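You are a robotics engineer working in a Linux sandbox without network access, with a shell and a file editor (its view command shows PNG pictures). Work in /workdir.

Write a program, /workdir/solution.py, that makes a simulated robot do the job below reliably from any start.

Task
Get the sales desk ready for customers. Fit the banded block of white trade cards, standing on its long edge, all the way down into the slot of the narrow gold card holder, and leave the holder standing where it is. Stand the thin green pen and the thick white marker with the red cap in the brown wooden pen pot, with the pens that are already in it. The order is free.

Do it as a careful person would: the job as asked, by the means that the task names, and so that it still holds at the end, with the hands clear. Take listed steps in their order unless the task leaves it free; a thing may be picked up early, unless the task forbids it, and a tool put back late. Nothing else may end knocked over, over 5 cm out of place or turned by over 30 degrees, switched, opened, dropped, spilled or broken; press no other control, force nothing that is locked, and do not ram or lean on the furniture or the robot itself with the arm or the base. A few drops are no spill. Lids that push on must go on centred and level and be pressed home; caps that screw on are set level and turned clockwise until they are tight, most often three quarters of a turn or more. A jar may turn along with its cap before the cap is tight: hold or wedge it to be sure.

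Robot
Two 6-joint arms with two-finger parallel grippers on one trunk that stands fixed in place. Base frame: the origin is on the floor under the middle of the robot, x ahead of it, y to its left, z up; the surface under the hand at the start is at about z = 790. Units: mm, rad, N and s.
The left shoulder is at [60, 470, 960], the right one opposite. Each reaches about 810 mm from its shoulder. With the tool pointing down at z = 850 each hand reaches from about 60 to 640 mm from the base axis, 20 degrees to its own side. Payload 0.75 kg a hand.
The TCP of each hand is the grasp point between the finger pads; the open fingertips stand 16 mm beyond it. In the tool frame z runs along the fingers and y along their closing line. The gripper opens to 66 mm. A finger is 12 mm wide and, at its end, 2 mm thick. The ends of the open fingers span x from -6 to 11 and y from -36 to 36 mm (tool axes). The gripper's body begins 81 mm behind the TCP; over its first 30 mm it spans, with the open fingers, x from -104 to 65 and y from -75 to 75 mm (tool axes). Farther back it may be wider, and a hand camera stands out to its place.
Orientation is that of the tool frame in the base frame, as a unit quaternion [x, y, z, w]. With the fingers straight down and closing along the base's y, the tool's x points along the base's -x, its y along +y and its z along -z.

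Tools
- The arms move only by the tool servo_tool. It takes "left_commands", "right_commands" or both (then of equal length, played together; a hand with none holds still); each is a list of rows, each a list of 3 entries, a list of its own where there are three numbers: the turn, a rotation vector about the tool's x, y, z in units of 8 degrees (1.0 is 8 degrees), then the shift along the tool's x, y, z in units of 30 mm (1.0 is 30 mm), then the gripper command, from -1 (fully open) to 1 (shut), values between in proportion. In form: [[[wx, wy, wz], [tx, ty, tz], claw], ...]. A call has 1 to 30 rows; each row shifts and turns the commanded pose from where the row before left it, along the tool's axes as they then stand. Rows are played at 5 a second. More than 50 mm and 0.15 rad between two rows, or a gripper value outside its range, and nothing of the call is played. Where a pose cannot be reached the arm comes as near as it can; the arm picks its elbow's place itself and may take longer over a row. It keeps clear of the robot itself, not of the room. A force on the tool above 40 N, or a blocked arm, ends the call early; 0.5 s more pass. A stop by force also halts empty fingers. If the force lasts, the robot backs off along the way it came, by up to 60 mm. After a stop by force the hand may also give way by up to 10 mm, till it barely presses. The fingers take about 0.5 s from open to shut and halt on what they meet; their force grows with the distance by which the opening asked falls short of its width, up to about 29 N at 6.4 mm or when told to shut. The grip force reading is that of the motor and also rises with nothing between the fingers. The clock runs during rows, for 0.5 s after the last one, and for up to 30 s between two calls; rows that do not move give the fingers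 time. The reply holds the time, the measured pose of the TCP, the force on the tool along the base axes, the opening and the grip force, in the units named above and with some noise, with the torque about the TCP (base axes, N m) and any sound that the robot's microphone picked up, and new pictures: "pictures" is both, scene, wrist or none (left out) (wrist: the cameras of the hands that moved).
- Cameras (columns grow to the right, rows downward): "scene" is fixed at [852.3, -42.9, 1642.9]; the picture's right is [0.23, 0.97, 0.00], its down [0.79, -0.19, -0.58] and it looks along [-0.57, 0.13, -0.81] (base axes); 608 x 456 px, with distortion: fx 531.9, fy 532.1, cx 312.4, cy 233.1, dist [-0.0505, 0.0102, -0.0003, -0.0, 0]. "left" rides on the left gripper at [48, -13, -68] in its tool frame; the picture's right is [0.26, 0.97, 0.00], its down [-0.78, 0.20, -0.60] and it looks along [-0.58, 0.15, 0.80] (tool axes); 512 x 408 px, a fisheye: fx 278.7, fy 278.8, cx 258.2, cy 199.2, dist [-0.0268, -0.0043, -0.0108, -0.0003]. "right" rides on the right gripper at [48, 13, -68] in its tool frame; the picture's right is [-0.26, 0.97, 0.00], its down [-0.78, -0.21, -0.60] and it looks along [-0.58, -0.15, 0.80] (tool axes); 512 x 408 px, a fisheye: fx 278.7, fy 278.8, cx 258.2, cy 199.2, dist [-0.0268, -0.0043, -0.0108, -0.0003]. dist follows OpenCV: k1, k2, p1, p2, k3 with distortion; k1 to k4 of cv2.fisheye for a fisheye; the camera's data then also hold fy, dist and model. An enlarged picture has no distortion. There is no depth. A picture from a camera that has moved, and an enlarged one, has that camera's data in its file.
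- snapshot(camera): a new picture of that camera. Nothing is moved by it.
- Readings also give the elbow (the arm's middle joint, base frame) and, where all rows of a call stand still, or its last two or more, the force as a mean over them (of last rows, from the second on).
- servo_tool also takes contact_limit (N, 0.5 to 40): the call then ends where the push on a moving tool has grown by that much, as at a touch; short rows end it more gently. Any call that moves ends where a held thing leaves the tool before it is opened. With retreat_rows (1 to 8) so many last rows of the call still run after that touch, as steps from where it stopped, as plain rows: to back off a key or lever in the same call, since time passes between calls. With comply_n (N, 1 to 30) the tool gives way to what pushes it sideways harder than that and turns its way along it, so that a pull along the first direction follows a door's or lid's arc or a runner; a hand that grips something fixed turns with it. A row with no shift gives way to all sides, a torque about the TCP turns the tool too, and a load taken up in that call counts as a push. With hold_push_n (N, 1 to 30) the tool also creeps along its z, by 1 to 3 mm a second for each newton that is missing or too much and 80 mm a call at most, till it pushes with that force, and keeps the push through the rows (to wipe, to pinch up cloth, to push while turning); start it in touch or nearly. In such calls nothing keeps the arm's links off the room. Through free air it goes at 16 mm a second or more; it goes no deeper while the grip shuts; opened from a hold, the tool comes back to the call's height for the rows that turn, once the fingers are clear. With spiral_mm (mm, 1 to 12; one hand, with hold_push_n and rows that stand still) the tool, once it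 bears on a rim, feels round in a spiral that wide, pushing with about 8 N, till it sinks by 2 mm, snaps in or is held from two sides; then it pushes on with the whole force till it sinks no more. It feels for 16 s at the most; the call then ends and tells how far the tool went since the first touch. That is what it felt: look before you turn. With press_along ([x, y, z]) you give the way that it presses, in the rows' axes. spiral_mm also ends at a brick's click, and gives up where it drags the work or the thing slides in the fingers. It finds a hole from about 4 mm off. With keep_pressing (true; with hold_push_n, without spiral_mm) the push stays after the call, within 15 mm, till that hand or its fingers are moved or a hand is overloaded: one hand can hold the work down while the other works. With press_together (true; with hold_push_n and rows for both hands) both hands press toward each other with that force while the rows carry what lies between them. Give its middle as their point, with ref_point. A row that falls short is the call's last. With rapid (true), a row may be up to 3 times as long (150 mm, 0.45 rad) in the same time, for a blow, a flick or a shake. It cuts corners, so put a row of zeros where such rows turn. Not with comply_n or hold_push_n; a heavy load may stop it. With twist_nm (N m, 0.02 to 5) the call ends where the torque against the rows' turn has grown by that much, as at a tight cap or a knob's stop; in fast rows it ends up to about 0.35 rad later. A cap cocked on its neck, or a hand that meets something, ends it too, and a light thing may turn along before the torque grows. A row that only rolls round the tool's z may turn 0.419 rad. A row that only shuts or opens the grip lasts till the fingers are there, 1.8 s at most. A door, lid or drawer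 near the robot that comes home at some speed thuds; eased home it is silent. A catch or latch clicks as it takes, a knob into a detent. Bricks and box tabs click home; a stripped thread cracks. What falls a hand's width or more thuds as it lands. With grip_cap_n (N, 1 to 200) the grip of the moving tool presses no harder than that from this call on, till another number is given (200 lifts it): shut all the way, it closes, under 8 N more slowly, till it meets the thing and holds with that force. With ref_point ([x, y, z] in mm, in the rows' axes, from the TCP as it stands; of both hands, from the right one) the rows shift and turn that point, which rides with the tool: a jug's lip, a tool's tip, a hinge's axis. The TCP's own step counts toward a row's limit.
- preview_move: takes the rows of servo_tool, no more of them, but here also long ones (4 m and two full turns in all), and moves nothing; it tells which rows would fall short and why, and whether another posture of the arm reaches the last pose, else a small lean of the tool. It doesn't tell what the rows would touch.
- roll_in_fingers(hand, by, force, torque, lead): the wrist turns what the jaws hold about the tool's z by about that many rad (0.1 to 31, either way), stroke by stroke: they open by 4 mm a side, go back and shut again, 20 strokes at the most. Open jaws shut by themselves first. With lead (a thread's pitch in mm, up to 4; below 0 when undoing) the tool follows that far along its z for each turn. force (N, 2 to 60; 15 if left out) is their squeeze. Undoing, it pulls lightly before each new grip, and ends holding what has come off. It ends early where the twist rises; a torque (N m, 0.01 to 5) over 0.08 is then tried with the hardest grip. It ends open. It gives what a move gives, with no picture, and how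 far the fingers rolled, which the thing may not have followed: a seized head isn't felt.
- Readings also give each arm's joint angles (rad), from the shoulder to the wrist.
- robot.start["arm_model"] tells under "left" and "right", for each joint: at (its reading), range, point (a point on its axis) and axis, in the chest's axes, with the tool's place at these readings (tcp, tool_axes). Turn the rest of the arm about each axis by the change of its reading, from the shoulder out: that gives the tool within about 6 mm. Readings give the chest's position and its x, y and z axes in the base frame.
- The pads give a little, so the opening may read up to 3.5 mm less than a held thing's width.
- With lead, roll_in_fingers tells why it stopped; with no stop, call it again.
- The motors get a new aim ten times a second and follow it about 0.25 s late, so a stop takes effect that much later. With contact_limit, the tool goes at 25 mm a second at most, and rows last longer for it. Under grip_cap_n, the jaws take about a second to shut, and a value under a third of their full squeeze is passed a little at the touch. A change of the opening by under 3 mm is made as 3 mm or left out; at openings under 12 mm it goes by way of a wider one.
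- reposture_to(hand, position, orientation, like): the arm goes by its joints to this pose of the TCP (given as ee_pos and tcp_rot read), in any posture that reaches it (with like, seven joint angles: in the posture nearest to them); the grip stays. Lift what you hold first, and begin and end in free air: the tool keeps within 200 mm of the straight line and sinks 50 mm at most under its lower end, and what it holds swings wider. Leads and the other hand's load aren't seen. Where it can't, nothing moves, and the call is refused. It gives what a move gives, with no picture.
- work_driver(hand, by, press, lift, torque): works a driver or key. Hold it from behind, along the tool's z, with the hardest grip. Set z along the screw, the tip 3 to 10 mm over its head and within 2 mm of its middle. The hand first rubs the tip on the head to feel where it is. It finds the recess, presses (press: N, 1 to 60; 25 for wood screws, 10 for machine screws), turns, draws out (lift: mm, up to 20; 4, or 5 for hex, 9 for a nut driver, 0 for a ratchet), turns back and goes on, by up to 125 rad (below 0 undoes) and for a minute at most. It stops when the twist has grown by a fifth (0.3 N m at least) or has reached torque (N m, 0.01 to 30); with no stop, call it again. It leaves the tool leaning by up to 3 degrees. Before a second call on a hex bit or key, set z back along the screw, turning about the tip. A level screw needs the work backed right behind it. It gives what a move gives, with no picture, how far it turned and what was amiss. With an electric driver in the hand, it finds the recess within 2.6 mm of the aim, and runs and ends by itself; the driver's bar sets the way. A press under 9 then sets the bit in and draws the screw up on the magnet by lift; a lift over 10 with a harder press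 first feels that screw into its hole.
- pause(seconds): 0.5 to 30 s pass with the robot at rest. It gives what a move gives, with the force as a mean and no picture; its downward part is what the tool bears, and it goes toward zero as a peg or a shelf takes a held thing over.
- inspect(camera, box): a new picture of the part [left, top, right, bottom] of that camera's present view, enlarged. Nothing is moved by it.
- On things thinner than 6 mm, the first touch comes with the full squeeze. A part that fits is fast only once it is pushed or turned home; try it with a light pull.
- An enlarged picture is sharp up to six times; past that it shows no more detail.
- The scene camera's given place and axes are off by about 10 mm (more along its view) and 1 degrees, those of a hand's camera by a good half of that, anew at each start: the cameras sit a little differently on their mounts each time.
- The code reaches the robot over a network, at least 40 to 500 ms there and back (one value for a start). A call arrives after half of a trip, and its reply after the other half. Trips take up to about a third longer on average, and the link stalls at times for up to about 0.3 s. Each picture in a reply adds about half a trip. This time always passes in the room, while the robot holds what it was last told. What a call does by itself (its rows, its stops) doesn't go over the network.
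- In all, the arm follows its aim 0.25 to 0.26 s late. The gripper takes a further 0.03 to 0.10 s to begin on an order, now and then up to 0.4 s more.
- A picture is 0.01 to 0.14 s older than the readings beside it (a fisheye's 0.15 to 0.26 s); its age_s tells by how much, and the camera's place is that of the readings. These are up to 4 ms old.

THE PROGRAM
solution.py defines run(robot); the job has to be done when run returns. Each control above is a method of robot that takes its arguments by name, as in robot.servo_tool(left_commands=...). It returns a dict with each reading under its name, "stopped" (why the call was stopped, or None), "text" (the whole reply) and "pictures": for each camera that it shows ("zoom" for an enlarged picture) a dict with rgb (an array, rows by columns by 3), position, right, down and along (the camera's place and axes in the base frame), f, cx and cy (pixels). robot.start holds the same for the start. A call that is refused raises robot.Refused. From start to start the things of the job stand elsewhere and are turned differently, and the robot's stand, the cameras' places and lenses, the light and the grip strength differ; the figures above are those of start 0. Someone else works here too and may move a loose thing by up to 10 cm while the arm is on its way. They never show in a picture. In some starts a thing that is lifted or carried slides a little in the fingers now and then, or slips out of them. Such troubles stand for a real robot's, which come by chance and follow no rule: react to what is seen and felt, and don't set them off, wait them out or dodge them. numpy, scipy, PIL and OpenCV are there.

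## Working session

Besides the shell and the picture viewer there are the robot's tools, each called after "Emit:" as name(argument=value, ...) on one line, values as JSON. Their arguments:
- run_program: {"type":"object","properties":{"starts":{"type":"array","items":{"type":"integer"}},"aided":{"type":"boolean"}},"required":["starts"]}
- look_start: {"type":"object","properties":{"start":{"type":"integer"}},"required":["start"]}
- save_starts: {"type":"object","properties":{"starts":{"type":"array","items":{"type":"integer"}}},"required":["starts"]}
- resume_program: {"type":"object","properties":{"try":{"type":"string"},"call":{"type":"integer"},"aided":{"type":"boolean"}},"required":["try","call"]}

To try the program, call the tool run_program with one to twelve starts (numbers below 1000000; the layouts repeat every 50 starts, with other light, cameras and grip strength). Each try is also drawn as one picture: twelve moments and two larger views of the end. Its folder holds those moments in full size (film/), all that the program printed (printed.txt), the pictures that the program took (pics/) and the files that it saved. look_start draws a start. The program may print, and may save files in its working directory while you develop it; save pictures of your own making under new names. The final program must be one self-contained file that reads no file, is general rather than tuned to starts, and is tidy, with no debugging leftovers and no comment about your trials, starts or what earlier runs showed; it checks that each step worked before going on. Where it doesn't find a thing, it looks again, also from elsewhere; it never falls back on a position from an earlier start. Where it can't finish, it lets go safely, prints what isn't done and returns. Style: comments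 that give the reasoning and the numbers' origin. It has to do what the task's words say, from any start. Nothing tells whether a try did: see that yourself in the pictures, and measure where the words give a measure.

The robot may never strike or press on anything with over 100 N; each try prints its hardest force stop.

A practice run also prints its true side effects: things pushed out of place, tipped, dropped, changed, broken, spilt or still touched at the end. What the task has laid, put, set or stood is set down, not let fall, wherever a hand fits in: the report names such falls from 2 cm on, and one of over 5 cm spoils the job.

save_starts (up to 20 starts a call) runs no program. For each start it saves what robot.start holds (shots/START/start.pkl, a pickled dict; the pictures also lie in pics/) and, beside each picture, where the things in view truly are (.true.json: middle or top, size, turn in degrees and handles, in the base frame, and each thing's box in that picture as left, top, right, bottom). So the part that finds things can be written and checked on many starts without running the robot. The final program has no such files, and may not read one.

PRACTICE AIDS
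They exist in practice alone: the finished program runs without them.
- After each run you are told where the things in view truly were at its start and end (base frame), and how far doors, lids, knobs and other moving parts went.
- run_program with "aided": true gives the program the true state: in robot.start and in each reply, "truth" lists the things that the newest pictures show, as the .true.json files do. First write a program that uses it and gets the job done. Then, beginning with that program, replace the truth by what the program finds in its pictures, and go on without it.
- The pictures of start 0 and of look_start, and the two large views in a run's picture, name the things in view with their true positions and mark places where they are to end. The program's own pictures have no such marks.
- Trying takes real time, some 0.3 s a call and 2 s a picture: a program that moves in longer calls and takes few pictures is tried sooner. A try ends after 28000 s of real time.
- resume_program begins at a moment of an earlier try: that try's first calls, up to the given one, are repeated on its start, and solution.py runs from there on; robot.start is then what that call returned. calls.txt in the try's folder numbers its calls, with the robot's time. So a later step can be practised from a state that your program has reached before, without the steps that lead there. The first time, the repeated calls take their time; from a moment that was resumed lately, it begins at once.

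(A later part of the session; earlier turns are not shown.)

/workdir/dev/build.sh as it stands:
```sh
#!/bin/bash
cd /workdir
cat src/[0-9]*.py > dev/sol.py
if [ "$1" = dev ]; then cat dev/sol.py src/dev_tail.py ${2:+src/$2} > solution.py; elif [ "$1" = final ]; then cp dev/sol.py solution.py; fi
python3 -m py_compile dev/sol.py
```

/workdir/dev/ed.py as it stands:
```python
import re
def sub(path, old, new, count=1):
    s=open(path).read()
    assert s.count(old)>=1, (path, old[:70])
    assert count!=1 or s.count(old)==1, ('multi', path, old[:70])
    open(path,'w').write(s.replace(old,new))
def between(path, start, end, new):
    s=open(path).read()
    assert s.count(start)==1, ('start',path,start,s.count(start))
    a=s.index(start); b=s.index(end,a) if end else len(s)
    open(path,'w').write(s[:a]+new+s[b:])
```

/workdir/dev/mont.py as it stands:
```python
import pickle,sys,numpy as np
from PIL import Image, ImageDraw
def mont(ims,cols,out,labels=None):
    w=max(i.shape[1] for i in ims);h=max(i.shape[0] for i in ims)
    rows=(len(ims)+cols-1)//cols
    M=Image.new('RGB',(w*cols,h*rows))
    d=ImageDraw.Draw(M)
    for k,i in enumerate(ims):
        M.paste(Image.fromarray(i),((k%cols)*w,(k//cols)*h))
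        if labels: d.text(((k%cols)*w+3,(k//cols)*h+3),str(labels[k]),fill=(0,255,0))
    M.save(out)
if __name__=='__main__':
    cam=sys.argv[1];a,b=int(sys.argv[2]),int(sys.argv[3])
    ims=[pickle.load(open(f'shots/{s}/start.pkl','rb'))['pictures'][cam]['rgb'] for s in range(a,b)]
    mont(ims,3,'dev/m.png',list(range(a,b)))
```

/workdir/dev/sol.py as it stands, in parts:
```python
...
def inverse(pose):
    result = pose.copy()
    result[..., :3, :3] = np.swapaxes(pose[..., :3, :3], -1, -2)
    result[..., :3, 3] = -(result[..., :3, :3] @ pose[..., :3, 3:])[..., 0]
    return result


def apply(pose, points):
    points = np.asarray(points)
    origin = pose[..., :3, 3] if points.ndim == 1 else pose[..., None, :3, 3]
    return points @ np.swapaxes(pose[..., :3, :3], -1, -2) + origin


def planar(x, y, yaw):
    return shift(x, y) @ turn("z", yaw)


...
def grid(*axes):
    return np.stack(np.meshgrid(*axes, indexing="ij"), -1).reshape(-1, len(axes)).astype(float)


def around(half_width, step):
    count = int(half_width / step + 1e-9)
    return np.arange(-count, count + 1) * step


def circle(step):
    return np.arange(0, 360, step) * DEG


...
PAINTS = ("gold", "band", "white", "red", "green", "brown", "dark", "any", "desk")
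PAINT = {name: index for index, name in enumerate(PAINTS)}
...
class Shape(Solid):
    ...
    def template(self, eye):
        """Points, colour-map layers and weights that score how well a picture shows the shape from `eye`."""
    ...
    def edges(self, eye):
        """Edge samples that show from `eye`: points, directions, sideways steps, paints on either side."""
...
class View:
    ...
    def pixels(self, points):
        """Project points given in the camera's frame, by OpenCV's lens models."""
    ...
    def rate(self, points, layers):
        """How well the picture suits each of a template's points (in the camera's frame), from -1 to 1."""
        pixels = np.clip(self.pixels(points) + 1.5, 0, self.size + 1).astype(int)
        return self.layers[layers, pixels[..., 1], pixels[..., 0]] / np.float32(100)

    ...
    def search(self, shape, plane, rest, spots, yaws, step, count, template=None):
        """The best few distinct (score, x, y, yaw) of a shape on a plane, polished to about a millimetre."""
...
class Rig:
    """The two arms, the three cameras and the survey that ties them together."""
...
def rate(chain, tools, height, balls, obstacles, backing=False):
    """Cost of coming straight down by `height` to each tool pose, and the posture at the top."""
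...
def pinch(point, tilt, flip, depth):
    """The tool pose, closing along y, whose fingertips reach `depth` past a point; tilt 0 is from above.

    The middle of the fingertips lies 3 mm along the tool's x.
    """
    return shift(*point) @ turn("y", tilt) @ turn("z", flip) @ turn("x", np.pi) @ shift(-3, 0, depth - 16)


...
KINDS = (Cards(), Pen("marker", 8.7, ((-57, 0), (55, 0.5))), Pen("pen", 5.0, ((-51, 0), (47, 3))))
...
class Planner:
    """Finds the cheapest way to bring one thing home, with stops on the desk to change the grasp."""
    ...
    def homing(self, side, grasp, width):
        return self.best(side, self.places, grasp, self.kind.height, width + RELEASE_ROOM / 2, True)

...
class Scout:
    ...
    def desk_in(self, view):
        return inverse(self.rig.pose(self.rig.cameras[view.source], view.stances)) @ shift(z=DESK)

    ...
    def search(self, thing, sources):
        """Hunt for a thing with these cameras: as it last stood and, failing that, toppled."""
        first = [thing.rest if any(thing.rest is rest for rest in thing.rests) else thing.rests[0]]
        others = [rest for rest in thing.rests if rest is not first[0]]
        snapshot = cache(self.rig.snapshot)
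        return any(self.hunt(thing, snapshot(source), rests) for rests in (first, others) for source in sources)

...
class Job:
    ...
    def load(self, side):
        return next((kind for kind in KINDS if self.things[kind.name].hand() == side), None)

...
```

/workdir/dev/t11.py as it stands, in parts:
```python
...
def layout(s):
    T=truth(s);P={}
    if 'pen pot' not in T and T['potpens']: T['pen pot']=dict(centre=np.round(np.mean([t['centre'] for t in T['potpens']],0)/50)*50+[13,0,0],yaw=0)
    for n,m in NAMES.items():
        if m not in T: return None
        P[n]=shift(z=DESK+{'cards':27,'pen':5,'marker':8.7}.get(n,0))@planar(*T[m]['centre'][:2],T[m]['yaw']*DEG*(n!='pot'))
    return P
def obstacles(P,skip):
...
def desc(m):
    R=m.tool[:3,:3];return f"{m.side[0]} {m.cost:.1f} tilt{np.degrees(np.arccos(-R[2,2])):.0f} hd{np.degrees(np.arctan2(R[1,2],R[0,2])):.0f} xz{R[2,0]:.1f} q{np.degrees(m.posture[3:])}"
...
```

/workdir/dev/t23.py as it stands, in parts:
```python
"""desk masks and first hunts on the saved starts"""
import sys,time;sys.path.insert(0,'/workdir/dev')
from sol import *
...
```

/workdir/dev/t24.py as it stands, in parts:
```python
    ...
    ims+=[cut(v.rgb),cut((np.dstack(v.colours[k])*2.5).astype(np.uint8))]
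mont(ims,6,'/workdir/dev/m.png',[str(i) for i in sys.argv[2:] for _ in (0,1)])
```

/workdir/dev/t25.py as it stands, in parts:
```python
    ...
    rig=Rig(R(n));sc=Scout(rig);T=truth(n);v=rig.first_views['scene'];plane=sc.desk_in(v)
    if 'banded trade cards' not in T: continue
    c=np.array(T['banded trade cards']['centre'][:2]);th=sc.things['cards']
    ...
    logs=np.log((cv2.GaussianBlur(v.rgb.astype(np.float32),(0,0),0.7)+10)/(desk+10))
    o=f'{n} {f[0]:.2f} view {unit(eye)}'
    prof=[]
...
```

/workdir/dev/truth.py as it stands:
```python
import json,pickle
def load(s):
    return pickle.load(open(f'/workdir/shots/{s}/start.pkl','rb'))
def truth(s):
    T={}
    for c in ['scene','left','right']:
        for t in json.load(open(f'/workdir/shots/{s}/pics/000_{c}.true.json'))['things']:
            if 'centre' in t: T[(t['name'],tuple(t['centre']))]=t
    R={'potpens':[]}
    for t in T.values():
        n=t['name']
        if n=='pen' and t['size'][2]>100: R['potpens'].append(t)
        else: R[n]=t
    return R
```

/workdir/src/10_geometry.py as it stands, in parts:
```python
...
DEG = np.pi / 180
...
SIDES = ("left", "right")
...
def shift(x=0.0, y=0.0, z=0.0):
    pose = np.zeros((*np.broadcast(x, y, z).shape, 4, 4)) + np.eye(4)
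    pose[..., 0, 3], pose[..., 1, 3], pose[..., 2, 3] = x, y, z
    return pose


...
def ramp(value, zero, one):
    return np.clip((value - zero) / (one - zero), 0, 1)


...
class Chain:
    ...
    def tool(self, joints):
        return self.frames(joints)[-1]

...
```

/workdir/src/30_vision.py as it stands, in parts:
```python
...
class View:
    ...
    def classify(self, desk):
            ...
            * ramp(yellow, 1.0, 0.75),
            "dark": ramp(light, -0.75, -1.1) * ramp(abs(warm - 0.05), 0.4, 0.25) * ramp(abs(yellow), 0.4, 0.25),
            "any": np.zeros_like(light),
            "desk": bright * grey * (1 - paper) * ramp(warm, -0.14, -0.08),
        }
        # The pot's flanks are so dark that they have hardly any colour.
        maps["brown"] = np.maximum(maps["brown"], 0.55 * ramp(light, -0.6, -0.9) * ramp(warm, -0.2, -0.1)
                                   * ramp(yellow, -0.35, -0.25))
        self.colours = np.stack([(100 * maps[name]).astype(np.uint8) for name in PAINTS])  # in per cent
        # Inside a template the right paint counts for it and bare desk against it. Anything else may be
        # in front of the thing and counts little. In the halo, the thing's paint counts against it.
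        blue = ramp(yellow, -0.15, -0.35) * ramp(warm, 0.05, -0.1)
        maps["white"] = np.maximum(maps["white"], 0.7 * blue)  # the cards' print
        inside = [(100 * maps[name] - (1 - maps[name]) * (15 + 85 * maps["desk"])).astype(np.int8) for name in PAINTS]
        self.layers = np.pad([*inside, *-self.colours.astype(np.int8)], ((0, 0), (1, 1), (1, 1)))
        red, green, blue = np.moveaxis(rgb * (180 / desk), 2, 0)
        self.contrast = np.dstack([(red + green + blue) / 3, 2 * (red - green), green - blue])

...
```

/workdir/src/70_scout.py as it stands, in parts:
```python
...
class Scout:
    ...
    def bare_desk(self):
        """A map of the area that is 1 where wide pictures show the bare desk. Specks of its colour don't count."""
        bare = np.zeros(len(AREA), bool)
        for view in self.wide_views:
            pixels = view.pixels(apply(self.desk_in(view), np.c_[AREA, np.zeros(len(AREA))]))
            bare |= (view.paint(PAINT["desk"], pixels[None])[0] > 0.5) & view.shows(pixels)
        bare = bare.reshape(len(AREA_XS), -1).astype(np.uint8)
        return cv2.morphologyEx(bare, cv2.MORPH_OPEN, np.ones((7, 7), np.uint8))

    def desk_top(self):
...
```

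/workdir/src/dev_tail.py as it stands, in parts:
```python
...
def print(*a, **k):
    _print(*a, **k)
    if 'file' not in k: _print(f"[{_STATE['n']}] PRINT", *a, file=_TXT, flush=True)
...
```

```bash
cd /workdir; cat > /tmp/e1.py <<'E'
import sys;sys.path.insert(0,'/workdir/dev')
from ed import *
p='/workdir/src/30_vision.py'
sub(p,'''        self.colours = np.stack([(100 * maps[name]).astype(np.uint8) for name in PAINTS])  # in per cent
''','''        # From afar, the cards' band and print blur into dark lines with only a trace of their colour.
        thin = ramp(cv2.morphologyEx(light, cv2.MORPH_BLACKHAT, np.ones((7, 7), np.uint8)), 0.1, 0.3) * bright
        maps["band"] = np.maximum(maps["band"], thin * ramp(warm + yellow, 0.06, 0.14) * ramp(yellow, -0.02, 0.03))
        self.colours = np.stack([(100 * maps[name]).astype(np.uint8) for name in PAINTS])  # in per cent
''')
sub(p,'''        blue = ramp(yellow, -0.15, -0.35) * ramp(warm, 0.05, -0.1)
        maps["white"] = np.maximum(maps["white"], 0.7 * blue)  # the cards' print
''','''        blue = np.maximum(ramp(yellow, -0.15, -0.35) * ramp(warm, 0.05, -0.1), thin * ramp(yellow, -0.03, -0.08))
        maps["white"] = np.maximum(maps["white"], 0.8 * blue)  # the cards' print
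''')
p='/workdir/src/70_scout.py'
sub(p,'''        return cv2.morphologyEx(bare, cv2.MORPH_OPEN, np.ones((7, 7), np.uint8))
''','''        bare = cv2.morphologyEx(bare, cv2.MORPH_OPEN, np.ones((7, 7), np.uint8))
        return cv2.morphologyEx(bare, cv2.MORPH_CLOSE, np.ones((9, 9), np.uint8))  # across seams and glints
''')
E
python3 /tmp/e1.py; dev/build.sh dev; export OMP_NUM_THREADS=1; timeout 550 python3 dev/t23.py 0 30
```

```text
0 | holder #0 0.76 o0.00 0.6s | pot #0 0.74 o0.41 0.1s | cards #0 0.70 o0.43 5.7s | marker #0 0.81 o0.32 0.6s | pen #0 0.73 o0.25 0.3s
1 | holder #0 0.89 o0.00 0.5s | pot #0 0.36 o0.24 0.0s | cards NONE o0.44 3.6s | marker #0 0.65 o0.41 0.5s | pen #0 0.48 o-0.27 0.3s
2 | holder #0 0.92 o0.54 1.4s | pot #0 0.85 o0.61 0.1s | cards #0 0.88 o0.45 3.9s | marker #0 0.87 o0.18 0.5s | pen #0 0.75 o-0.13 0.4s
3 | holder #0 0.93 o0.37 1.0s | pot #0 0.78 o0.16 0.1s | cards #0 0.70 o0.42 4.4s | marker #0 0.90 o0.45 0.6s | pen #0 0.35 o0.00 0.3s
4 | holder #0 0.93 o0.47 0.9s | pot #0 0.73 o0.11 0.0s | cards #0 0.83 o0.37 4.4s | marker #0 0.84 o0.46 0.7s | pen #0 0.46 o0.00 0.3s
5 | holder #0 0.89 o0.00 0.6s | pot #0 0.45 o0.23 0.0s | cards #0 0.69 o0.45 3.5s | marker #0 0.80 o0.23 0.4s | pen #0 0.53 o0.00 0.3s
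6 | holder #0 0.92 o0.32 1.1s | pot #0 0.75 o0.04 0.1s | cards #1 0.52 o0.54 4.2s | marker #0 0.80 o0.47 0.5s | pen #0 0.62 o0.20 0.4s
7 | holder #0 0.91 o0.32 0.8s | pot #0 0.77 o0.19 0.0s | cards #0 0.78 o0.54 6.3s | marker #0 0.83 o0.57 0.5s | pen #0 0.06 o0.00 0.2s
8 | holder #0 0.91 o0.00 0.4s | pot #0 0.57 o-0.07 0.0s | cards #0 0.74 o0.55 3.3s | marker #0 0.55 o0.50 0.3s | pen #0 0.53 o-0.07 0.3s
9 | holder #0 0.89 o0.56 1.2s | pot #0 0.82 o0.49 0.0s | cards #0 0.56 o0.44 3.8s | marker #0 0.85 o0.39 0.5s | pen #0 0.44 o0.27 0.3s
10 | holder #0 0.87 o0.52 1.5s | pot #0 0.86 o0.47 0.1s | cards #0 0.56 o0.53 4.8s | marker #0 0.82 o0.27 0.6s | pen #0 0.63 o0.06 0.3s
11 | holder #0 0.89 o0.48 0.8s | pot #0 0.73 o0.37 0.1s | cards #0 0.74 o0.54 2.7s | marker #0 0.80 o0.52 0.5s | pen #0 0.63 o0.00 0.3s
12 | holder #0 0.89 o0.44 1.5s | pot #0 0.71 o0.37 0.1s | cards #0 0.80 o0.44 4.5s | marker #0 0.72 o0.40 1.0s | pen #0 0.42 o0.26 0.3s
13 | holder #0 0.87 o0.52 1.4s pot - | cards #0 0.66 o0.50 4.3s | marker #0 0.89 o0.41 0.6s | pen #0 0.67 o0.09 0.3s
14 | holder #0 0.87 o0.52 1.3s pot - | cards #0 0.79 o0.33 3.2s | marker #0 0.89 o-0.01 0.3s | pen NONE o0.37 0.4s
15 | holder #0 0.88 o0.56 1.1s | pot #0 0.79 o0.10 0.1s | cards #0 0.79 o0.42 5.2s | marker #0 0.86 o0.45 0.5s | pen #0 0.69 o0.00 0.3s
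16 | holder #0 0.92 o0.52 0.9s | pot #0 0.49 o0.39 0.1s | cards #0 0.76 o0.29 5.4s | marker #0 0.77 o0.18 0.4s | pen #0 0.80 o0.00 0.3s
17 | holder #0 0.87 o0.30 0.9s pot - | cards NONE o0.42 4.3s | marker #0 0.81 o0.39 0.6s | pen #0 0.61 o0.11 0.3s
18 | holder #0 0.88 o0.19 0.7s | pot #0 0.44 o0.13 0.1s | cards #0 0.58 o0.46 4.4s | marker #0 0.77 o0.16 0.3s | pen #0 0.51 o0.00 0.3s
19 | holder #0 0.95 o0.49 2.0s | pot #0 0.77 o0.35 0.1s | cards #0 0.77 o0.55 4.5s | marker #0 0.82 o0.25 0.7s | pen #0 0.80 o-0.10 0.3s
20 | holder #0 0.70 o0.31 1.2s | pot #0 0.63 o0.30 0.1s | cards #0 0.60 o0.38 3.3s | marker #0 0.82 o0.41 0.4s | pen #0 0.63 o0.08 0.3s
21 | holder #0 0.88 o0.50 0.9s | pot #0 0.78 o0.48 0.0s | cards NONE o0.51 3.5s | marker #0 0.77 o0.12 0.3s | pen #0 0.60 o-0.21 0.3s
22 | holder #0 0.76 o0.00 0.4s | pot #0 0.49 o0.27 0.0s | cards NONE o0.55 3.2s | marker #0 0.79 o0.48 0.4s | pen #0 0.59 o0.04 0.3s
23 | holder #0 0.89 o0.56 1.1s | pot #0 0.81 o0.26 0.1s | cards #0 0.73 o0.55 5.0s | marker #0 0.79 o0.27 0.4s | pen NONE o0.37 0.4s
24 | holder #0 0.85 o0.50 1.0s | pot #0 0.59 o0.23 0.1s | cards #0 0.66 o0.48 4.5s | marker #0 0.79 o0.20 0.5s | pen #0 0.46 o0.35 0.2s
25 | holder #0 0.86 o0.42 1.9s | pot #0 0.65 o0.31 0.1s | cards #0 0.66 o0.51 2.7s | marker #0 0.65 o0.24 0.5s | pen #0 0.68 o0.38 0.5s
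26 | holder #0 0.74 o0.58 1.1s | pot #0 0.78 o0.36 0.1s | cards NONE o0.52 6.5s | marker #0 0.70 o0.55 0.5s | pen #0 0.62 o0.41 0.5s
27 | holder #0 0.91 o0.34 1.0s | pot #0 0.52 o0.29 0.1s | cards #0 0.86 o0.41 2.6s | marker #0 0.84 o0.14 0.4s | pen #0 0.67 o0.00 0.3s
28 | holder #0 0.91 o0.51 1.5s | pot #0 0.87 o0.43 0.1s | cards #0 0.61 o0.49 6.9s | marker #0 0.85 o0.41 0.5s | pen #0 0.46 o0.01 0.3s
29 | holder #0 0.75 o0.07 0.5s | pot #0 0.50 o0.27 0.0s | cards NONE o0.40 3.4s | marker #0 0.80 o0.30 0.4s | pen #0 0.63 o0.29 0.2s
```

```bash
cd /workdir; cat > dev/t26.py <<'E'
import sys,time;sys.path.insert(0,'/workdir/dev')
from sol import *
from truth import *
from mont import mont
np.set_printoptions(precision=2,suppress=True,linewidth=200)
class R:
    Refused=Exception
    def __init__(s,n): s.start=load(n)
ims=[]
for n in map(int,sys.argv[1:]):
    rig=Rig(R(n));sc=Scout(rig);T=truth(n);v=rig.first_views['scene'];plane=sc.desk_in(v)
    c=np.array(T['banded trade cards']['centre'][:2]);th=sc.things['cards']
    f=v.search(th.shape,plane,th.rests[0],grid(around(45,3),around(45,3))+c,circle(10),3,3)[0]
    P=plane@planar(*f[1:])@th.rests[0]
    pts,layers,w=th.shape.template(inverse(P)[:3,3]);r=v.rate(apply(P,pts),layers)
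    print(n,f'{f[0]:.2f}',{int(l):(round(float(w[layers==l].sum()),2),round(float(r[layers==l].mean()),2),int((layers==l).sum())) for l in np.unique(layers)})
    x,y=v.pixels(P[:3,3]).astype(int)
    cut=lambda a:cv2.resize(np.pad(a,((50,50),(50,50),(0,0)))[y+15:y+85,x+15:x+85],None,fx=4,fy=4,interpolation=cv2.INTER_NEAREST)
    a=cut(v.rgb).astype(np.uint8).copy()
    for p in v.pixels(apply(P,th.shape.edges(inverse(P)[:3,3])[0])): cv2.circle(a,tuple(((p-[x-35,y-35]+.5)*4).astype(int)),1,(255,0,255),-1)
    L=v.layers[:,1:-1,1:-1].astype(int)
    ims+=[a,cut(np.dstack([L[PAINT['band']].clip(0)*2.5,v.colours[PAINT['desk']]*1.,L[PAINT['white']].clip(0)*2.5]).astype(np.uint8))]
mont(ims,6,'/workdir/dev/m.png',[str(i) for i in sys.argv[1:] for _ in (0,1)])
E
export OMP_NUM_THREADS=1; timeout 200 python3 dev/t26.py 1 17 21 22 26 29 6 9 10
```

```text
1 0.27 {1: (0.24, -0.27, 41), 2: (0.76, 0.56, 428), 10: (0.38, -0.02, 19), 11: (0.62, -0.13, 31)}
17 0.29 {1: (0.25, 0.15, 43), 2: (0.75, 0.36, 400), 10: (0.32, 0.0, 24), 11: (0.68, -0.02, 52)}
21 0.35 {1: (0.27, 0.52, 57), 2: (0.73, 0.36, 407), 10: (0.33, 0.0, 18), 11: (0.67, -0.07, 37)}
22 0.52 {1: (0.26, 0.14, 49), 2: (0.74, 0.67, 410), 10: (0.27, 0.0, 16), 11: (0.73, -0.02, 44)}
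26 0.43 {1: (0.27, 0.37, 54), 2: (0.73, 0.76, 409), 10: (0.36, -0.0, 20), 11: (0.64, -0.35, 36)}
29 0.36 {1: (0.25, 0.54, 45), 2: (0.75, 0.54, 416), 10: (0.24, 0.0, 14), 11: (0.76, -0.23, 44)}
6 0.53 {1: (0.23, 0.0, 35), 2: (0.77, 0.7, 412), 10: (0.44, -0.0, 32), 11: (0.56, -0.01, 40)}
9 0.60 {1: (0.3, 0.8, 71), 2: (0.7, 0.54, 395), 10: (0.32, 0.0, 17), 11: (0.68, -0.02, 36)}
10 0.56 {1: (0.24, 0.16, 36), 2: (0.76, 0.84, 380), 10: (0.46, 0.0, 47), 11: (0.54, -0.22, 56)}
```

View /workdir/dev/m.png

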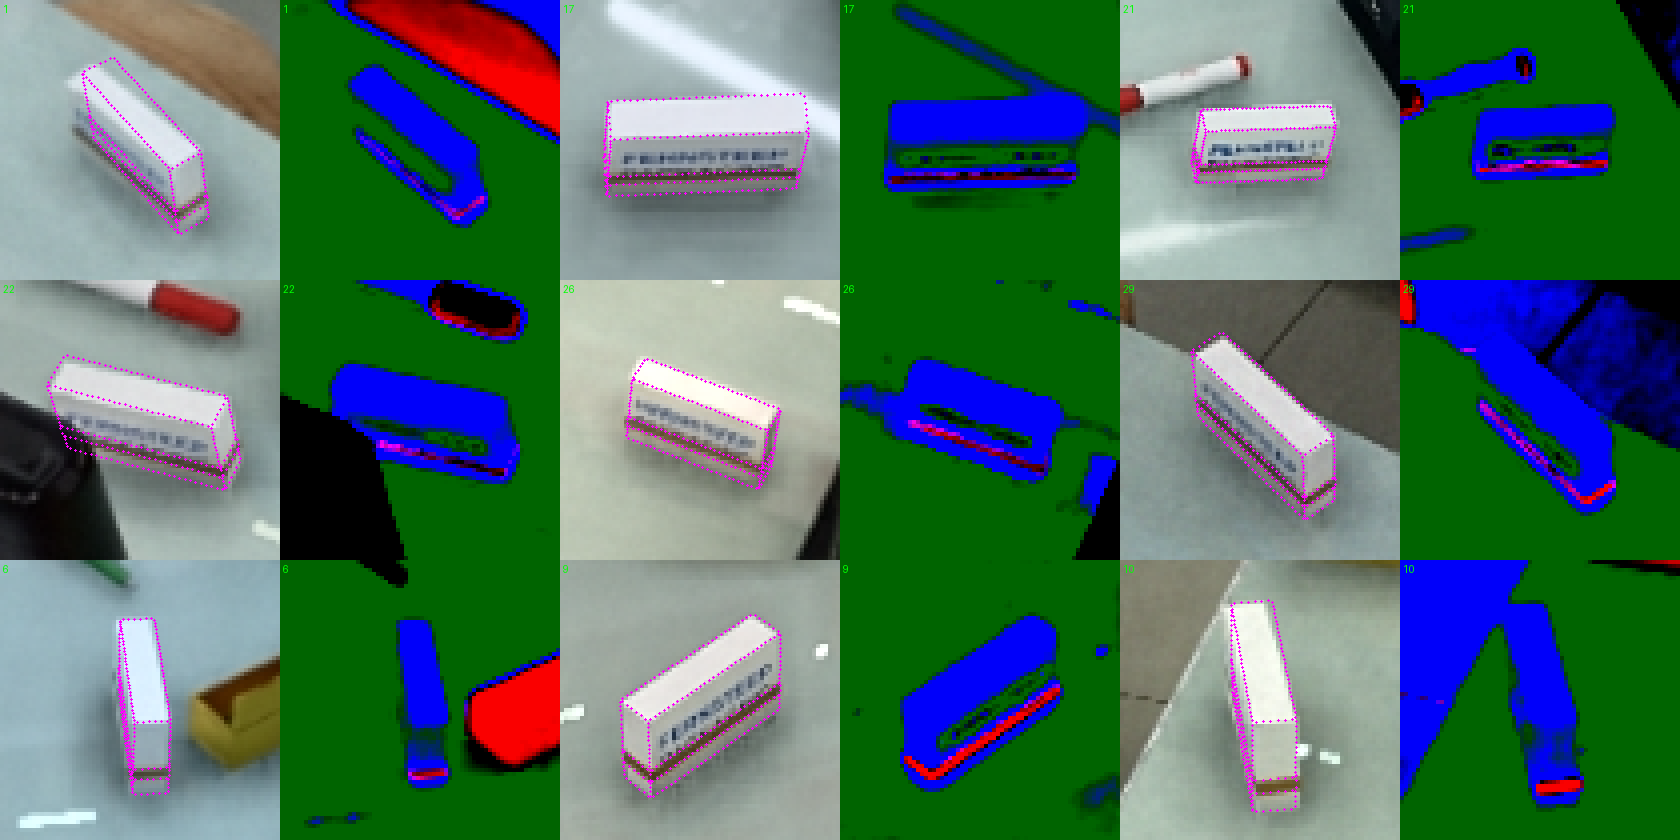

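```bash
cd /workdir; cat > /tmp/e1.py <<'E'
import sys;sys.path.insert(0,'/workdir/dev')
from ed import *
p='/workdir/src/30_vision.py'
between(p,'''        # From afar, the cards' band and print blur''','''        inside = [''','''        self.colours = np.stack([(100 * maps[name]).astype(np.uint8) for name in PAINTS])  # in per cent
        # The cards' print is blue. From afar it blurs into a grey gap in the white, and the band into a
        # dark line with only a trace of its colour.
        square = np.ones((7, 7), np.uint8)
        blue = ramp(yellow, -0.15, -0.35) * ramp(warm, 0.05, -0.1)
        maps["white"] = np.maximum(cv2.morphologyEx(maps["white"], cv2.MORPH_CLOSE, square), 0.7 * blue)
        streak = ramp(cv2.morphologyEx(light, cv2.MORPH_BLACKHAT, square), 0.1, 0.25) * ramp(warm + yellow, 0.06, 0.12)
        maps["band"] = np.maximum(maps["band"], cv2.dilate(streak * bright, square[:3, :3]))
        # Inside a template the right paint counts for it and bare desk against it. Anything else may be
        # in front of the thing and counts little. In the halo, the thing's paint counts against it.
''')
E
python3 /tmp/e1.py; sed -n 62,80p src/30_vision.py; dev/build.sh dev; export OMP_NUM_THREADS=1; timeout 200 python3 dev/t26.py 1 17 21 22 26 29 6 9 10
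```

```text
        redder = float(np.clip(np.log(lit[1] / lit[0]), 0.04, 0.09))
        paper = ramp(warm, 0.3 * redder, 0.7 * redder)
        ochre = ramp(warm, 0.0, 0.08) * ramp(warm, 1.15, 0.95)
        maps = {
            "gold": ochre * ramp(yellow, 0.25, 0.5) * ramp(light, -1.7, -1.3),
            "band": ochre * ramp(warm, 0.1, 0.2) * ramp(yellow, 0.1, 0.3) * ramp(light, -1.3, -0.9),
            "white": bright * ramp(yellow, 0.16, 0.10) * paper * ramp(warm, 0.28, 0.2),
            "red": ramp(warm, 0.45, 0.8) * ramp(yellow / np.maximum(warm, 0.1), 0.5, 0.3) * ramp(light, -1.6, -1.2),
            "green": ramp(warm, -0.12, -0.3) * ramp(yellow, 0.05, 0.2),
            "brown": ramp(warm, 0.14, 0.28) * ramp(yellow, -0.05, 0.05) * ramp(light, -0.3, -0.55)
            * ramp(yellow, 1.0, 0.75),
            "dark": ramp(light, -0.75, -1.1) * ramp(abs(warm - 0.05), 0.4, 0.25) * ramp(abs(yellow), 0.4, 0.25),
            "any": np.zeros_like(light),
            "desk": bright * grey * (1 - paper) * ramp(warm, -0.14, -0.08),
        }
        # The pot's flanks are so dark that they have hardly any colour.
        maps["brown"] = np.maximum(maps["brown"], 0.55 * ramp(light, -0.6, -0.9) * ramp(warm, -0.2, -0.1)
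                                   * ramp(yellow, -0.35, -0.25))
        self.colours = np.stack([(100 * maps[name]).astype(np.uint8) for name in PAINTS])  # in per cent
1 0.84 {1: (0.25, 0.72, 46), 2: (0.75, 0.9, 430), 10: (0.35, 0.0, 15), 11: (0.65, -0.01, 28)}
17 0.65 {1: (0.25, 0.44, 43), 2: (0.75, 0.74, 400), 10: (0.32, 0.0, 24), 11: (0.68, -0.02, 52)}
21 0.86 {1: (0.27, 0.83, 57), 2: (0.73, 0.92, 407), 10: (0.33, 0.0, 18), 11: (0.67, -0.06, 37)}
22 0.82 {1: (0.26, 0.54, 50), 2: (0.74, 0.92, 425), 10: (0.32, 0.0, 14), 11: (0.68, -0.01, 30)}
26 0.73 {1: (0.29, 0.78, 64), 2: (0.71, 1.0, 384), 10: (0.28, 0.0, 20), 11: (0.72, -0.29, 51)}
29 0.76 {1: (0.25, 0.87, 45), 2: (0.75, 0.95, 416), 10: (0.24, 0.0, 14), 11: (0.76, -0.23, 44)}
6 0.62 {1: (0.22, 0.51, 28), 2: (0.78, 0.79, 342), 10: (0.43, 0.0, 64), 11: (0.57, -0.19, 85)}
9 0.96 {1: (0.3, 1.0, 71), 2: (0.7, 0.96, 395), 10: (0.32, 0.0, 17), 11: (0.68, -0.02, 36)}
10 0.64 {1: (0.24, 0.32, 36), 2: (0.76, 0.86, 380), 10: (0.46, 0.0, 47), 11: (0.54, -0.17, 56)}
```

```bash
cd /workdir; export OMP_NUM_THREADS=1; (timeout 550 python3 dev/t23.py 0 15 > /tmp/a.txt &) ; timeout 550 python3 dev/t23.py 15 30 > /tmp/b.txt; sleep 15; cat /tmp/a.txt /tmp/b.txt | sed 's/holder [^|]*| pot [^|]*| //'
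```

```text
0 | cards #0 0.83 o0.62 5.0s | marker #0 0.82 o0.40 0.5s | pen #0 0.73 o0.25 0.3s
1 | cards #0 0.83 o0.75 3.3s | marker #0 0.66 o0.56 0.4s | pen #0 0.48 o-0.27 0.2s
2 | cards #0 0.95 o0.60 3.7s | marker #0 0.88 o0.14 0.4s | pen #0 0.75 o-0.13 0.4s
3 | cards #0 0.78 o0.44 4.1s | marker #0 0.89 o0.51 0.6s | pen #0 0.35 o0.00 0.2s
4 | cards #0 0.96 o0.42 4.2s | marker #0 0.86 o0.55 0.6s | pen #0 0.46 o0.00 0.2s
5 | cards #0 0.77 o0.60 3.2s | marker #0 0.83 o0.46 0.4s | pen #0 0.53 o0.00 0.2s
6 | cards #1 0.62 o0.68 4.3s | marker #0 0.81 o0.66 0.6s | pen #0 0.62 o0.20 0.4s
7 | cards #0 0.94 o0.54 7.1s | marker #0 0.86 o0.75 0.6s | pen #0 0.06 o0.00 0.2s
8 | cards #0 0.80 o0.74 3.6s | marker #1 0.56 o0.59 0.4s | pen #0 0.53 o-0.07 0.3s
9 | cards #0 0.95 o0.56 3.6s | marker #0 0.87 o0.52 0.4s | pen #0 0.44 o0.27 0.3s
10 | cards #0 0.66 o0.53 5.0s | marker #0 0.85 o0.32 0.6s | pen #0 0.63 o0.06 0.3s
11 | cards #0 0.79 o0.50 2.7s | marker #0 0.81 o0.46 0.5s | pen #0 0.63 o0.00 0.3s
12 | cards #0 0.92 o0.47 4.0s | marker #0 0.73 o0.47 0.9s | pen #0 0.42 o0.26 0.3s
13 | holder #0 0.87 o0.52 1.2s pot - | cards #0 0.85 o0.53 3.9s | marker #0 0.90 o0.58 0.5s | pen #0 0.67 o0.09 0.3s
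14 | holder #0 0.87 o0.52 1.1s pot - | cards #0 0.90 o0.48 2.8s | marker #0 0.89 o-0.01 0.3s | pen NONE o0.37 0.4s
15 | cards #0 0.94 o0.44 5.0s | marker #0 0.86 o0.69 0.6s | pen #0 0.70 o0.00 0.4s
16 | cards #0 0.86 o0.64 4.7s | marker #0 0.82 o0.30 0.4s | pen #0 0.78 o0.00 0.3s
17 | holder #0 0.87 o0.31 0.8s pot - | cards #0 0.66 o0.39 3.9s | marker #0 0.84 o0.46 0.6s | pen #0 0.61 o0.11 0.3s
18 | cards #3 0.62 o0.70 4.0s | marker #0 0.78 o0.33 0.3s | pen #0 0.49 o0.00 0.2s
19 | cards #0 0.88 o0.00 4.0s | marker #0 0.84 o0.23 0.7s | pen #0 0.81 o-0.10 0.3s
20 | cards #0 0.96 o0.40 3.3s | marker #0 0.83 o0.38 0.4s | pen #0 0.63 o0.08 0.3s
21 | cards #0 0.87 o0.56 3.7s | marker #0 0.79 o0.11 0.3s | pen #0 0.60 o-0.21 0.3s
22 | cards #1 0.80 o0.81 3.4s | marker #0 0.83 o0.53 0.5s | pen #0 0.59 o0.04 0.3s
23 | cards #0 0.87 o0.60 4.9s | marker #0 0.80 o0.43 0.4s | pen NONE o0.37 0.4s
24 | cards #0 0.74 o0.47 4.4s | marker #0 0.80 o0.16 0.6s | pen #0 0.47 o0.08 0.2s
25 | cards #0 0.81 o0.56 2.7s | marker #0 0.69 o0.19 0.5s | pen #0 0.68 o0.38 0.5s
26 | cards #0 0.78 o0.53 6.2s | marker #0 0.71 o0.67 0.5s | pen #0 0.62 o0.41 0.4s
27 | cards #0 0.96 o0.48 2.5s | marker #0 0.85 o0.20 0.4s | pen #0 0.66 o0.00 0.2s
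28 | cards #0 0.84 o0.65 6.9s | marker #0 0.86 o0.57 0.6s | pen #0 0.43 o0.01 0.3s
29 | cards #0 0.75 o0.72 3.3s | marker #0 0.85 o0.61 0.4s | pen #0 0.62 o0.23 0.2s
```

```bash
cd /workdir; cat dev/t11.py; export OMP_NUM_THREADS=1; timeout 200 python3 dev/t11.py 11 12 v
```

```text
import sys,time;sys.path.insert(0,'/workdir/dev')
from sol import *
from truth import *
np.set_printoptions(precision=0,suppress=True,linewidth=200)
st=load(0);chains={s:Chain(s,st) for s in SIDES}
NAMES={'holder':'card holder','pot':'pen pot','cards':'banded trade cards','pen':'pen','marker':'marker pen'}
def layout(s):
    T=truth(s);P={}
    if 'pen pot' not in T and T['potpens']: T['pen pot']=dict(centre=np.round(np.mean([t['centre'] for t in T['potpens']],0)/50)*50+[13,0,0],yaw=0)
    for n,m in NAMES.items():
        if m not in T: return None
        P[n]=shift(z=DESK+{'cards':27,'pen':5,'marker':8.7}.get(n,0))@planar(*T[m]['centre'][:2],T[m]['yaw']*DEG*(n!='pot'))
    return P
def obstacles(P,skip):
    O=[block_obstacle(P['holder'],c) for c in HOLDER_PARTS[:5]]+[Obstacle(P['pot']@shift(z=57.5),np.array([3,0,57.5]),0,42.5)]
    for a in (23,113,203,293):
        for d in(-3,3):
            M=P['pot']@turn('z',(a+d)*DEG);O.append(rod_obstacle(apply(M,[12,0,11]),apply(M,[39,0,150]),5.5))
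    for n in('cards','pen','marker'):
        if n not in skip: O.append(block_obstacle(P[n],SHAPES[n].corners))
    M=P['pot']@shift(117,-450);O+=[block_obstacle(M,c) for c,_ in MONITOR.parts]
    O.append(block_obstacle(P['pot'],box((40,400),(60,500),(0,400))))
    return O
def desc(m):
    R=m.tool[:3,:3];return f"{m.side[0]} {m.cost:.1f} tilt{np.degrees(np.arccos(-R[2,2])):.0f} hd{np.degrees(np.arctan2(R[1,2],R[0,2])):.0f} xz{R[2,0]:.1f} q{np.degrees(m.posture[3:])}"
for s in range(int(sys.argv[1]),int(sys.argv[2])):
    P=layout(s)
    if P is None: print(s,'incomplete');continue
    def spots():
        S=grid(np.arange(P['pot'][0,3]-293+90,600,30),np.arange(-300,200,30));return S,np.zeros(len(S))
    done=[];extra=[]
    if len(sys.argv)>4: P['cards']=P['cards']@shift(z=-27)@KINDS[0].rests[int(sys.argv[4])]
    for kind in KINDS[:1 if len(sys.argv)>4 else 3]:
        t0=time.time();done.append(kind.name)
        pl=Planner(kind,chains,obstacles(P,done)+extra,P[kind.home],spots())
        try:
            c,a,G,_,b,_=pl.pick(P[kind.name]);X=b.tool@inverse(G);rel=inverse(P[kind.home])@X
            direct=b.height!=PICK_HEIGHT
            o=f"{c:.1f} | {desc(a)} | {'HOME' if direct else 'relay'} {desc(b)}"
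            for _ in range(3):
                if b.height!=PICK_HEIGHT: break
                c,a,G,_,b,_=pl.pick(X);o+=f" at {X[:2,3]} || {desc(a)} | {desc(b)}";X=b.tool@inverse(G);rel=inverse(P[kind.home])@X
            o+=f" az{np.degrees(np.arctan2(rel[1,3],rel[0,3])):.0f} r{np.hypot(*rel[:2,3]):.0f} z{rel[2,3]:.0f}"
            if kind.name=='marker': extra=[block_obstacle(X,SHAPES['marker'].corners)]
        except Setback as e: o=str(e)
        print(s,kind.name,o if len(sys.argv)>3 else o[:5]+('R' if 'relay' in o else ' '),f'{time.time()-t0:.0f}s',end='\n' if len(sys.argv)>3 or kind.name=='pen' else '   ',flush=True)
11 cards 31.1 | r 1.1 tilt30 hd108 xz-0.5 q[ 32.  67. -90.] | HOME r 30.0 tilt36 hd73 xz-0.5 q[ 27.  70. -86.] az-90 r10 z46 1s
11 marker 19.9 | r 0.0 tilt0 hd-29 xz0.0 q[ -0.  71. 136.] | relay r 19.9 tilt0 hd75 xz0.0 q[ 0. 76. 66.] at [460. -60.] || l 2.0 tilt45 hd-15 xz0.7 q[-53.  44. -94.] | l 10.9 tilt45 hd-20 xz-0.7 q[-3. 55.  4.] az-110 r27 z84 1s
11 pen 7.6 | l 2.5 tilt30 hd-124 xz-0.5 q[  30.   76. -109.] | HOME l 5.1 tilt62 hd-30 xz0.9 q[-145.  -22.  -40.] az160 r27 z80 1s
```

```bash
cd /workdir; cat > dev/t27.py <<'E'
import sys;sys.argv=['x','0','0']
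exec(open('/workdir/dev/t11.py').read())
np.set_printoptions(precision=1,suppress=True,linewidth=200)
for s in range(30):
    P=layout(s) or {}
    T=truth(s);h=T['card holder'];c=np.array(h['centre'][:2])
    print(s,c,round(h['yaw']),'dist L/R',np.hypot(*(c-[60,470])).round(),np.hypot(*(c-[60,-470])).round(),'cards',np.array(T['banded trade cards']['centre'][:2]),round(T['banded trade cards']['yaw']))
P=layout(11);kind=KINDS[0]
pl=Planner(kind,chains,obstacles(P,['cards']),P['holder'],(np.zeros((0,2)),np.zeros(0)))
for side in SIDES:
  for tilt in (0,20,30,40,50,60,65,70):
    for off in (20,36):
      best=None
      for sg,flip in itertools.product((1,-1),(0,np.pi)):
        g=pinch((off*np.sin(sg*tilt*DEG),0,17),sg*tilt*DEG,flip,5);m=pl.homing(side,g,20)
        if best is None or m.cost<best[0].cost: best=m,g
      m,g=best
      if np.isfinite(m.cost):
        X=inverse(P['holder'])@m.tool@inverse(g);w=apply(shift(z=m.height)@m.tool,[0,0,-chains[side].hand])
        print(side,tilt,off,desc(m),'lean',np.degrees(np.arccos(abs(X[2,2]))).round(),X[:3,3],'spare',(606-np.linalg.norm(w-chains[side].shoulder)).round())
E
export OMP_NUM_THREADS=1; timeout 200 python3 dev/t27.py
```

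```text
0 [404.  76.] -180 dist L/R 523.0 645.0 cards [399. -84.] 134
1 [404. 122.] 163 dist L/R 489.0 685.0 cards [ 398. -157.] 83
2 [573. -12.] -157 dist L/R 704.0 688.0 cards [ 475. -193.] 132
3 [559.  80.] 46 dist L/R 633.0 743.0 cards [397. -23.] 116
4 [ 548. -150.] 63 dist L/R 789.0 584.0 cards [387. -39.] -117
5 [420. -89.] 130 dist L/R 665.0 524.0 cards [ 552. -134.] -141
6 [503.  16.] -154 dist L/R 634.0 658.0 cards [418.  10.] -94
7 [308.   3.] -105 dist L/R 529.0 534.0 cards [ 360. -141.] -119
8 [484.  36.] -113 dist L/R 607.0 660.0 cards [417. -98.] 45
9 [566. 177.] -22 dist L/R 585.0 821.0 cards [487.   0.] 25
10 [392.   1.] -177 dist L/R 575.0 576.0 cards [ 378. -175.] -63
11 [612. -82.] 104 dist L/R 781.0 675.0 cards [ 468. -111.] -72
12 [564. -85.] -73 dist L/R 750.0 634.0 cards [467. -78.] -80
13 [483.  42.] 28 dist L/R 602.0 664.0 cards [489. -48.] -28
14 [458.  73.] -93 dist L/R 562.0 673.0 cards [ 512. -115.] 176
15 [548. 136.] -173 dist L/R 591.0 778.0 cards [ 512. -170.] 145
16 [409. 135.] 15 dist L/R 484.0 698.0 cards [386. -43.] -72
17 [536.  40.] -48 dist L/R 641.0 698.0 cards [495. -90.] 35
18 [570. -40.] -131 dist L/R 721.0 667.0 cards [ 465. -163.] -101
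19 [407. -23.] -145 dist L/R 603.0 566.0 cards [ 346. -199.] 25
20 [379. -35.] -91 dist L/R 597.0 539.0 cards [540.   9.] -141
21 [518. 159.] -3 dist L/R 554.0 778.0 cards [ 580. -190.] -10
22 [401. -67.] 26 dist L/R 636.0 528.0 cards [ 496. -130.] 100
23 [340.  29.] 174 dist L/R 522.0 572.0 cards [408. -68.] -142
24 [368.  50.] -127 dist L/R 521.0 604.0 cards [ 430. -202.] -100
25 [389.  14.] -7 dist L/R 562.0 585.0 cards [ 377. -252.] 77
26 [546. 150.] -88 dist L/R 582.0 788.0 cards [ 615. -140.] 0
27 [492. -49.] -54 dist L/R 675.0 603.0 cards [ 410. -239.] 31
28 [391.  12.] 172 dist L/R 565.0 585.0 cards [ 503. -180.] -47
29 [416.  84.] -2 dist L/R 525.0 659.0 cards [ 366. -100.] 72
left 50 36 l 41.9 tilt53 hd-60 xz0.7 q[ 24.   44.4 124. ] lean 20.0 [ 0.  -8.  45.8] spare 3.0
left 60 36 l 32.8 tilt61 hd-67 xz-0.8 q[ 46.7  37.8 -74.1] lean 16.0 [  0.  -10.   45.7] spare 10.0
left 65 36 l 33.8 tilt66 hd-69 xz-0.9 q[ 60.5  35.1 -87.8] lean 16.0 [  0.  -10.   45.7] spare 16.0
left 70 36 l 34.5 tilt71 hd-70 xz-0.9 q[  73.8   35.  -100.8] lean 16.0 [  0.  -10.   45.7] spare 21.0
right 20 20 r 36.7 tilt28 hd61 xz0.3 q[ 14.4  74.4 101.5] lean 20.0 [ 0.  -7.  45.8] spare 3.0
right 20 36 r 30.7 tilt28 hd61 xz0.3 q[ 14.7  75.  101. ] lean 20.0 [ 0.  -9.  45.8] spare 2.0
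right 30 20 r 30.0 tilt36 hd73 xz-0.5 q[ 26.6  70.5 -86.1] lean 20.0 [  0.  -10.   45.8] spare 6.0
right 30 36 r 29.5 tilt36 hd73 xz-0.5 q[ 27.   69.9 -87.4] lean 20.0 [  0.  -10.   45.8] spare 8.0
right 40 20 r 30.4 tilt44 hd82 xz-0.6 q[ 39.2  69.1 -95.1] lean 20.0 [  0.  -10.   45.8] spare 10.0
right 40 36 r 30.0 tilt44 hd82 xz-0.6 q[ 39.7  69.1 -96.5] lean 20.0 [  0.  -10.   45.8] spare 11.0
right 50 20 r 33.4 tilt53 hd88 xz-0.7 q[  51.    71.2 -102.4] lean 20.0 [  0.  -10.   45.8] spare 9.0
right 50 36 r 33.1 tilt53 hd88 xz-0.7 q[  51.4   71.7 -103.8] lean 20.0 [  0.  -10.   45.8] spare 10.0
```

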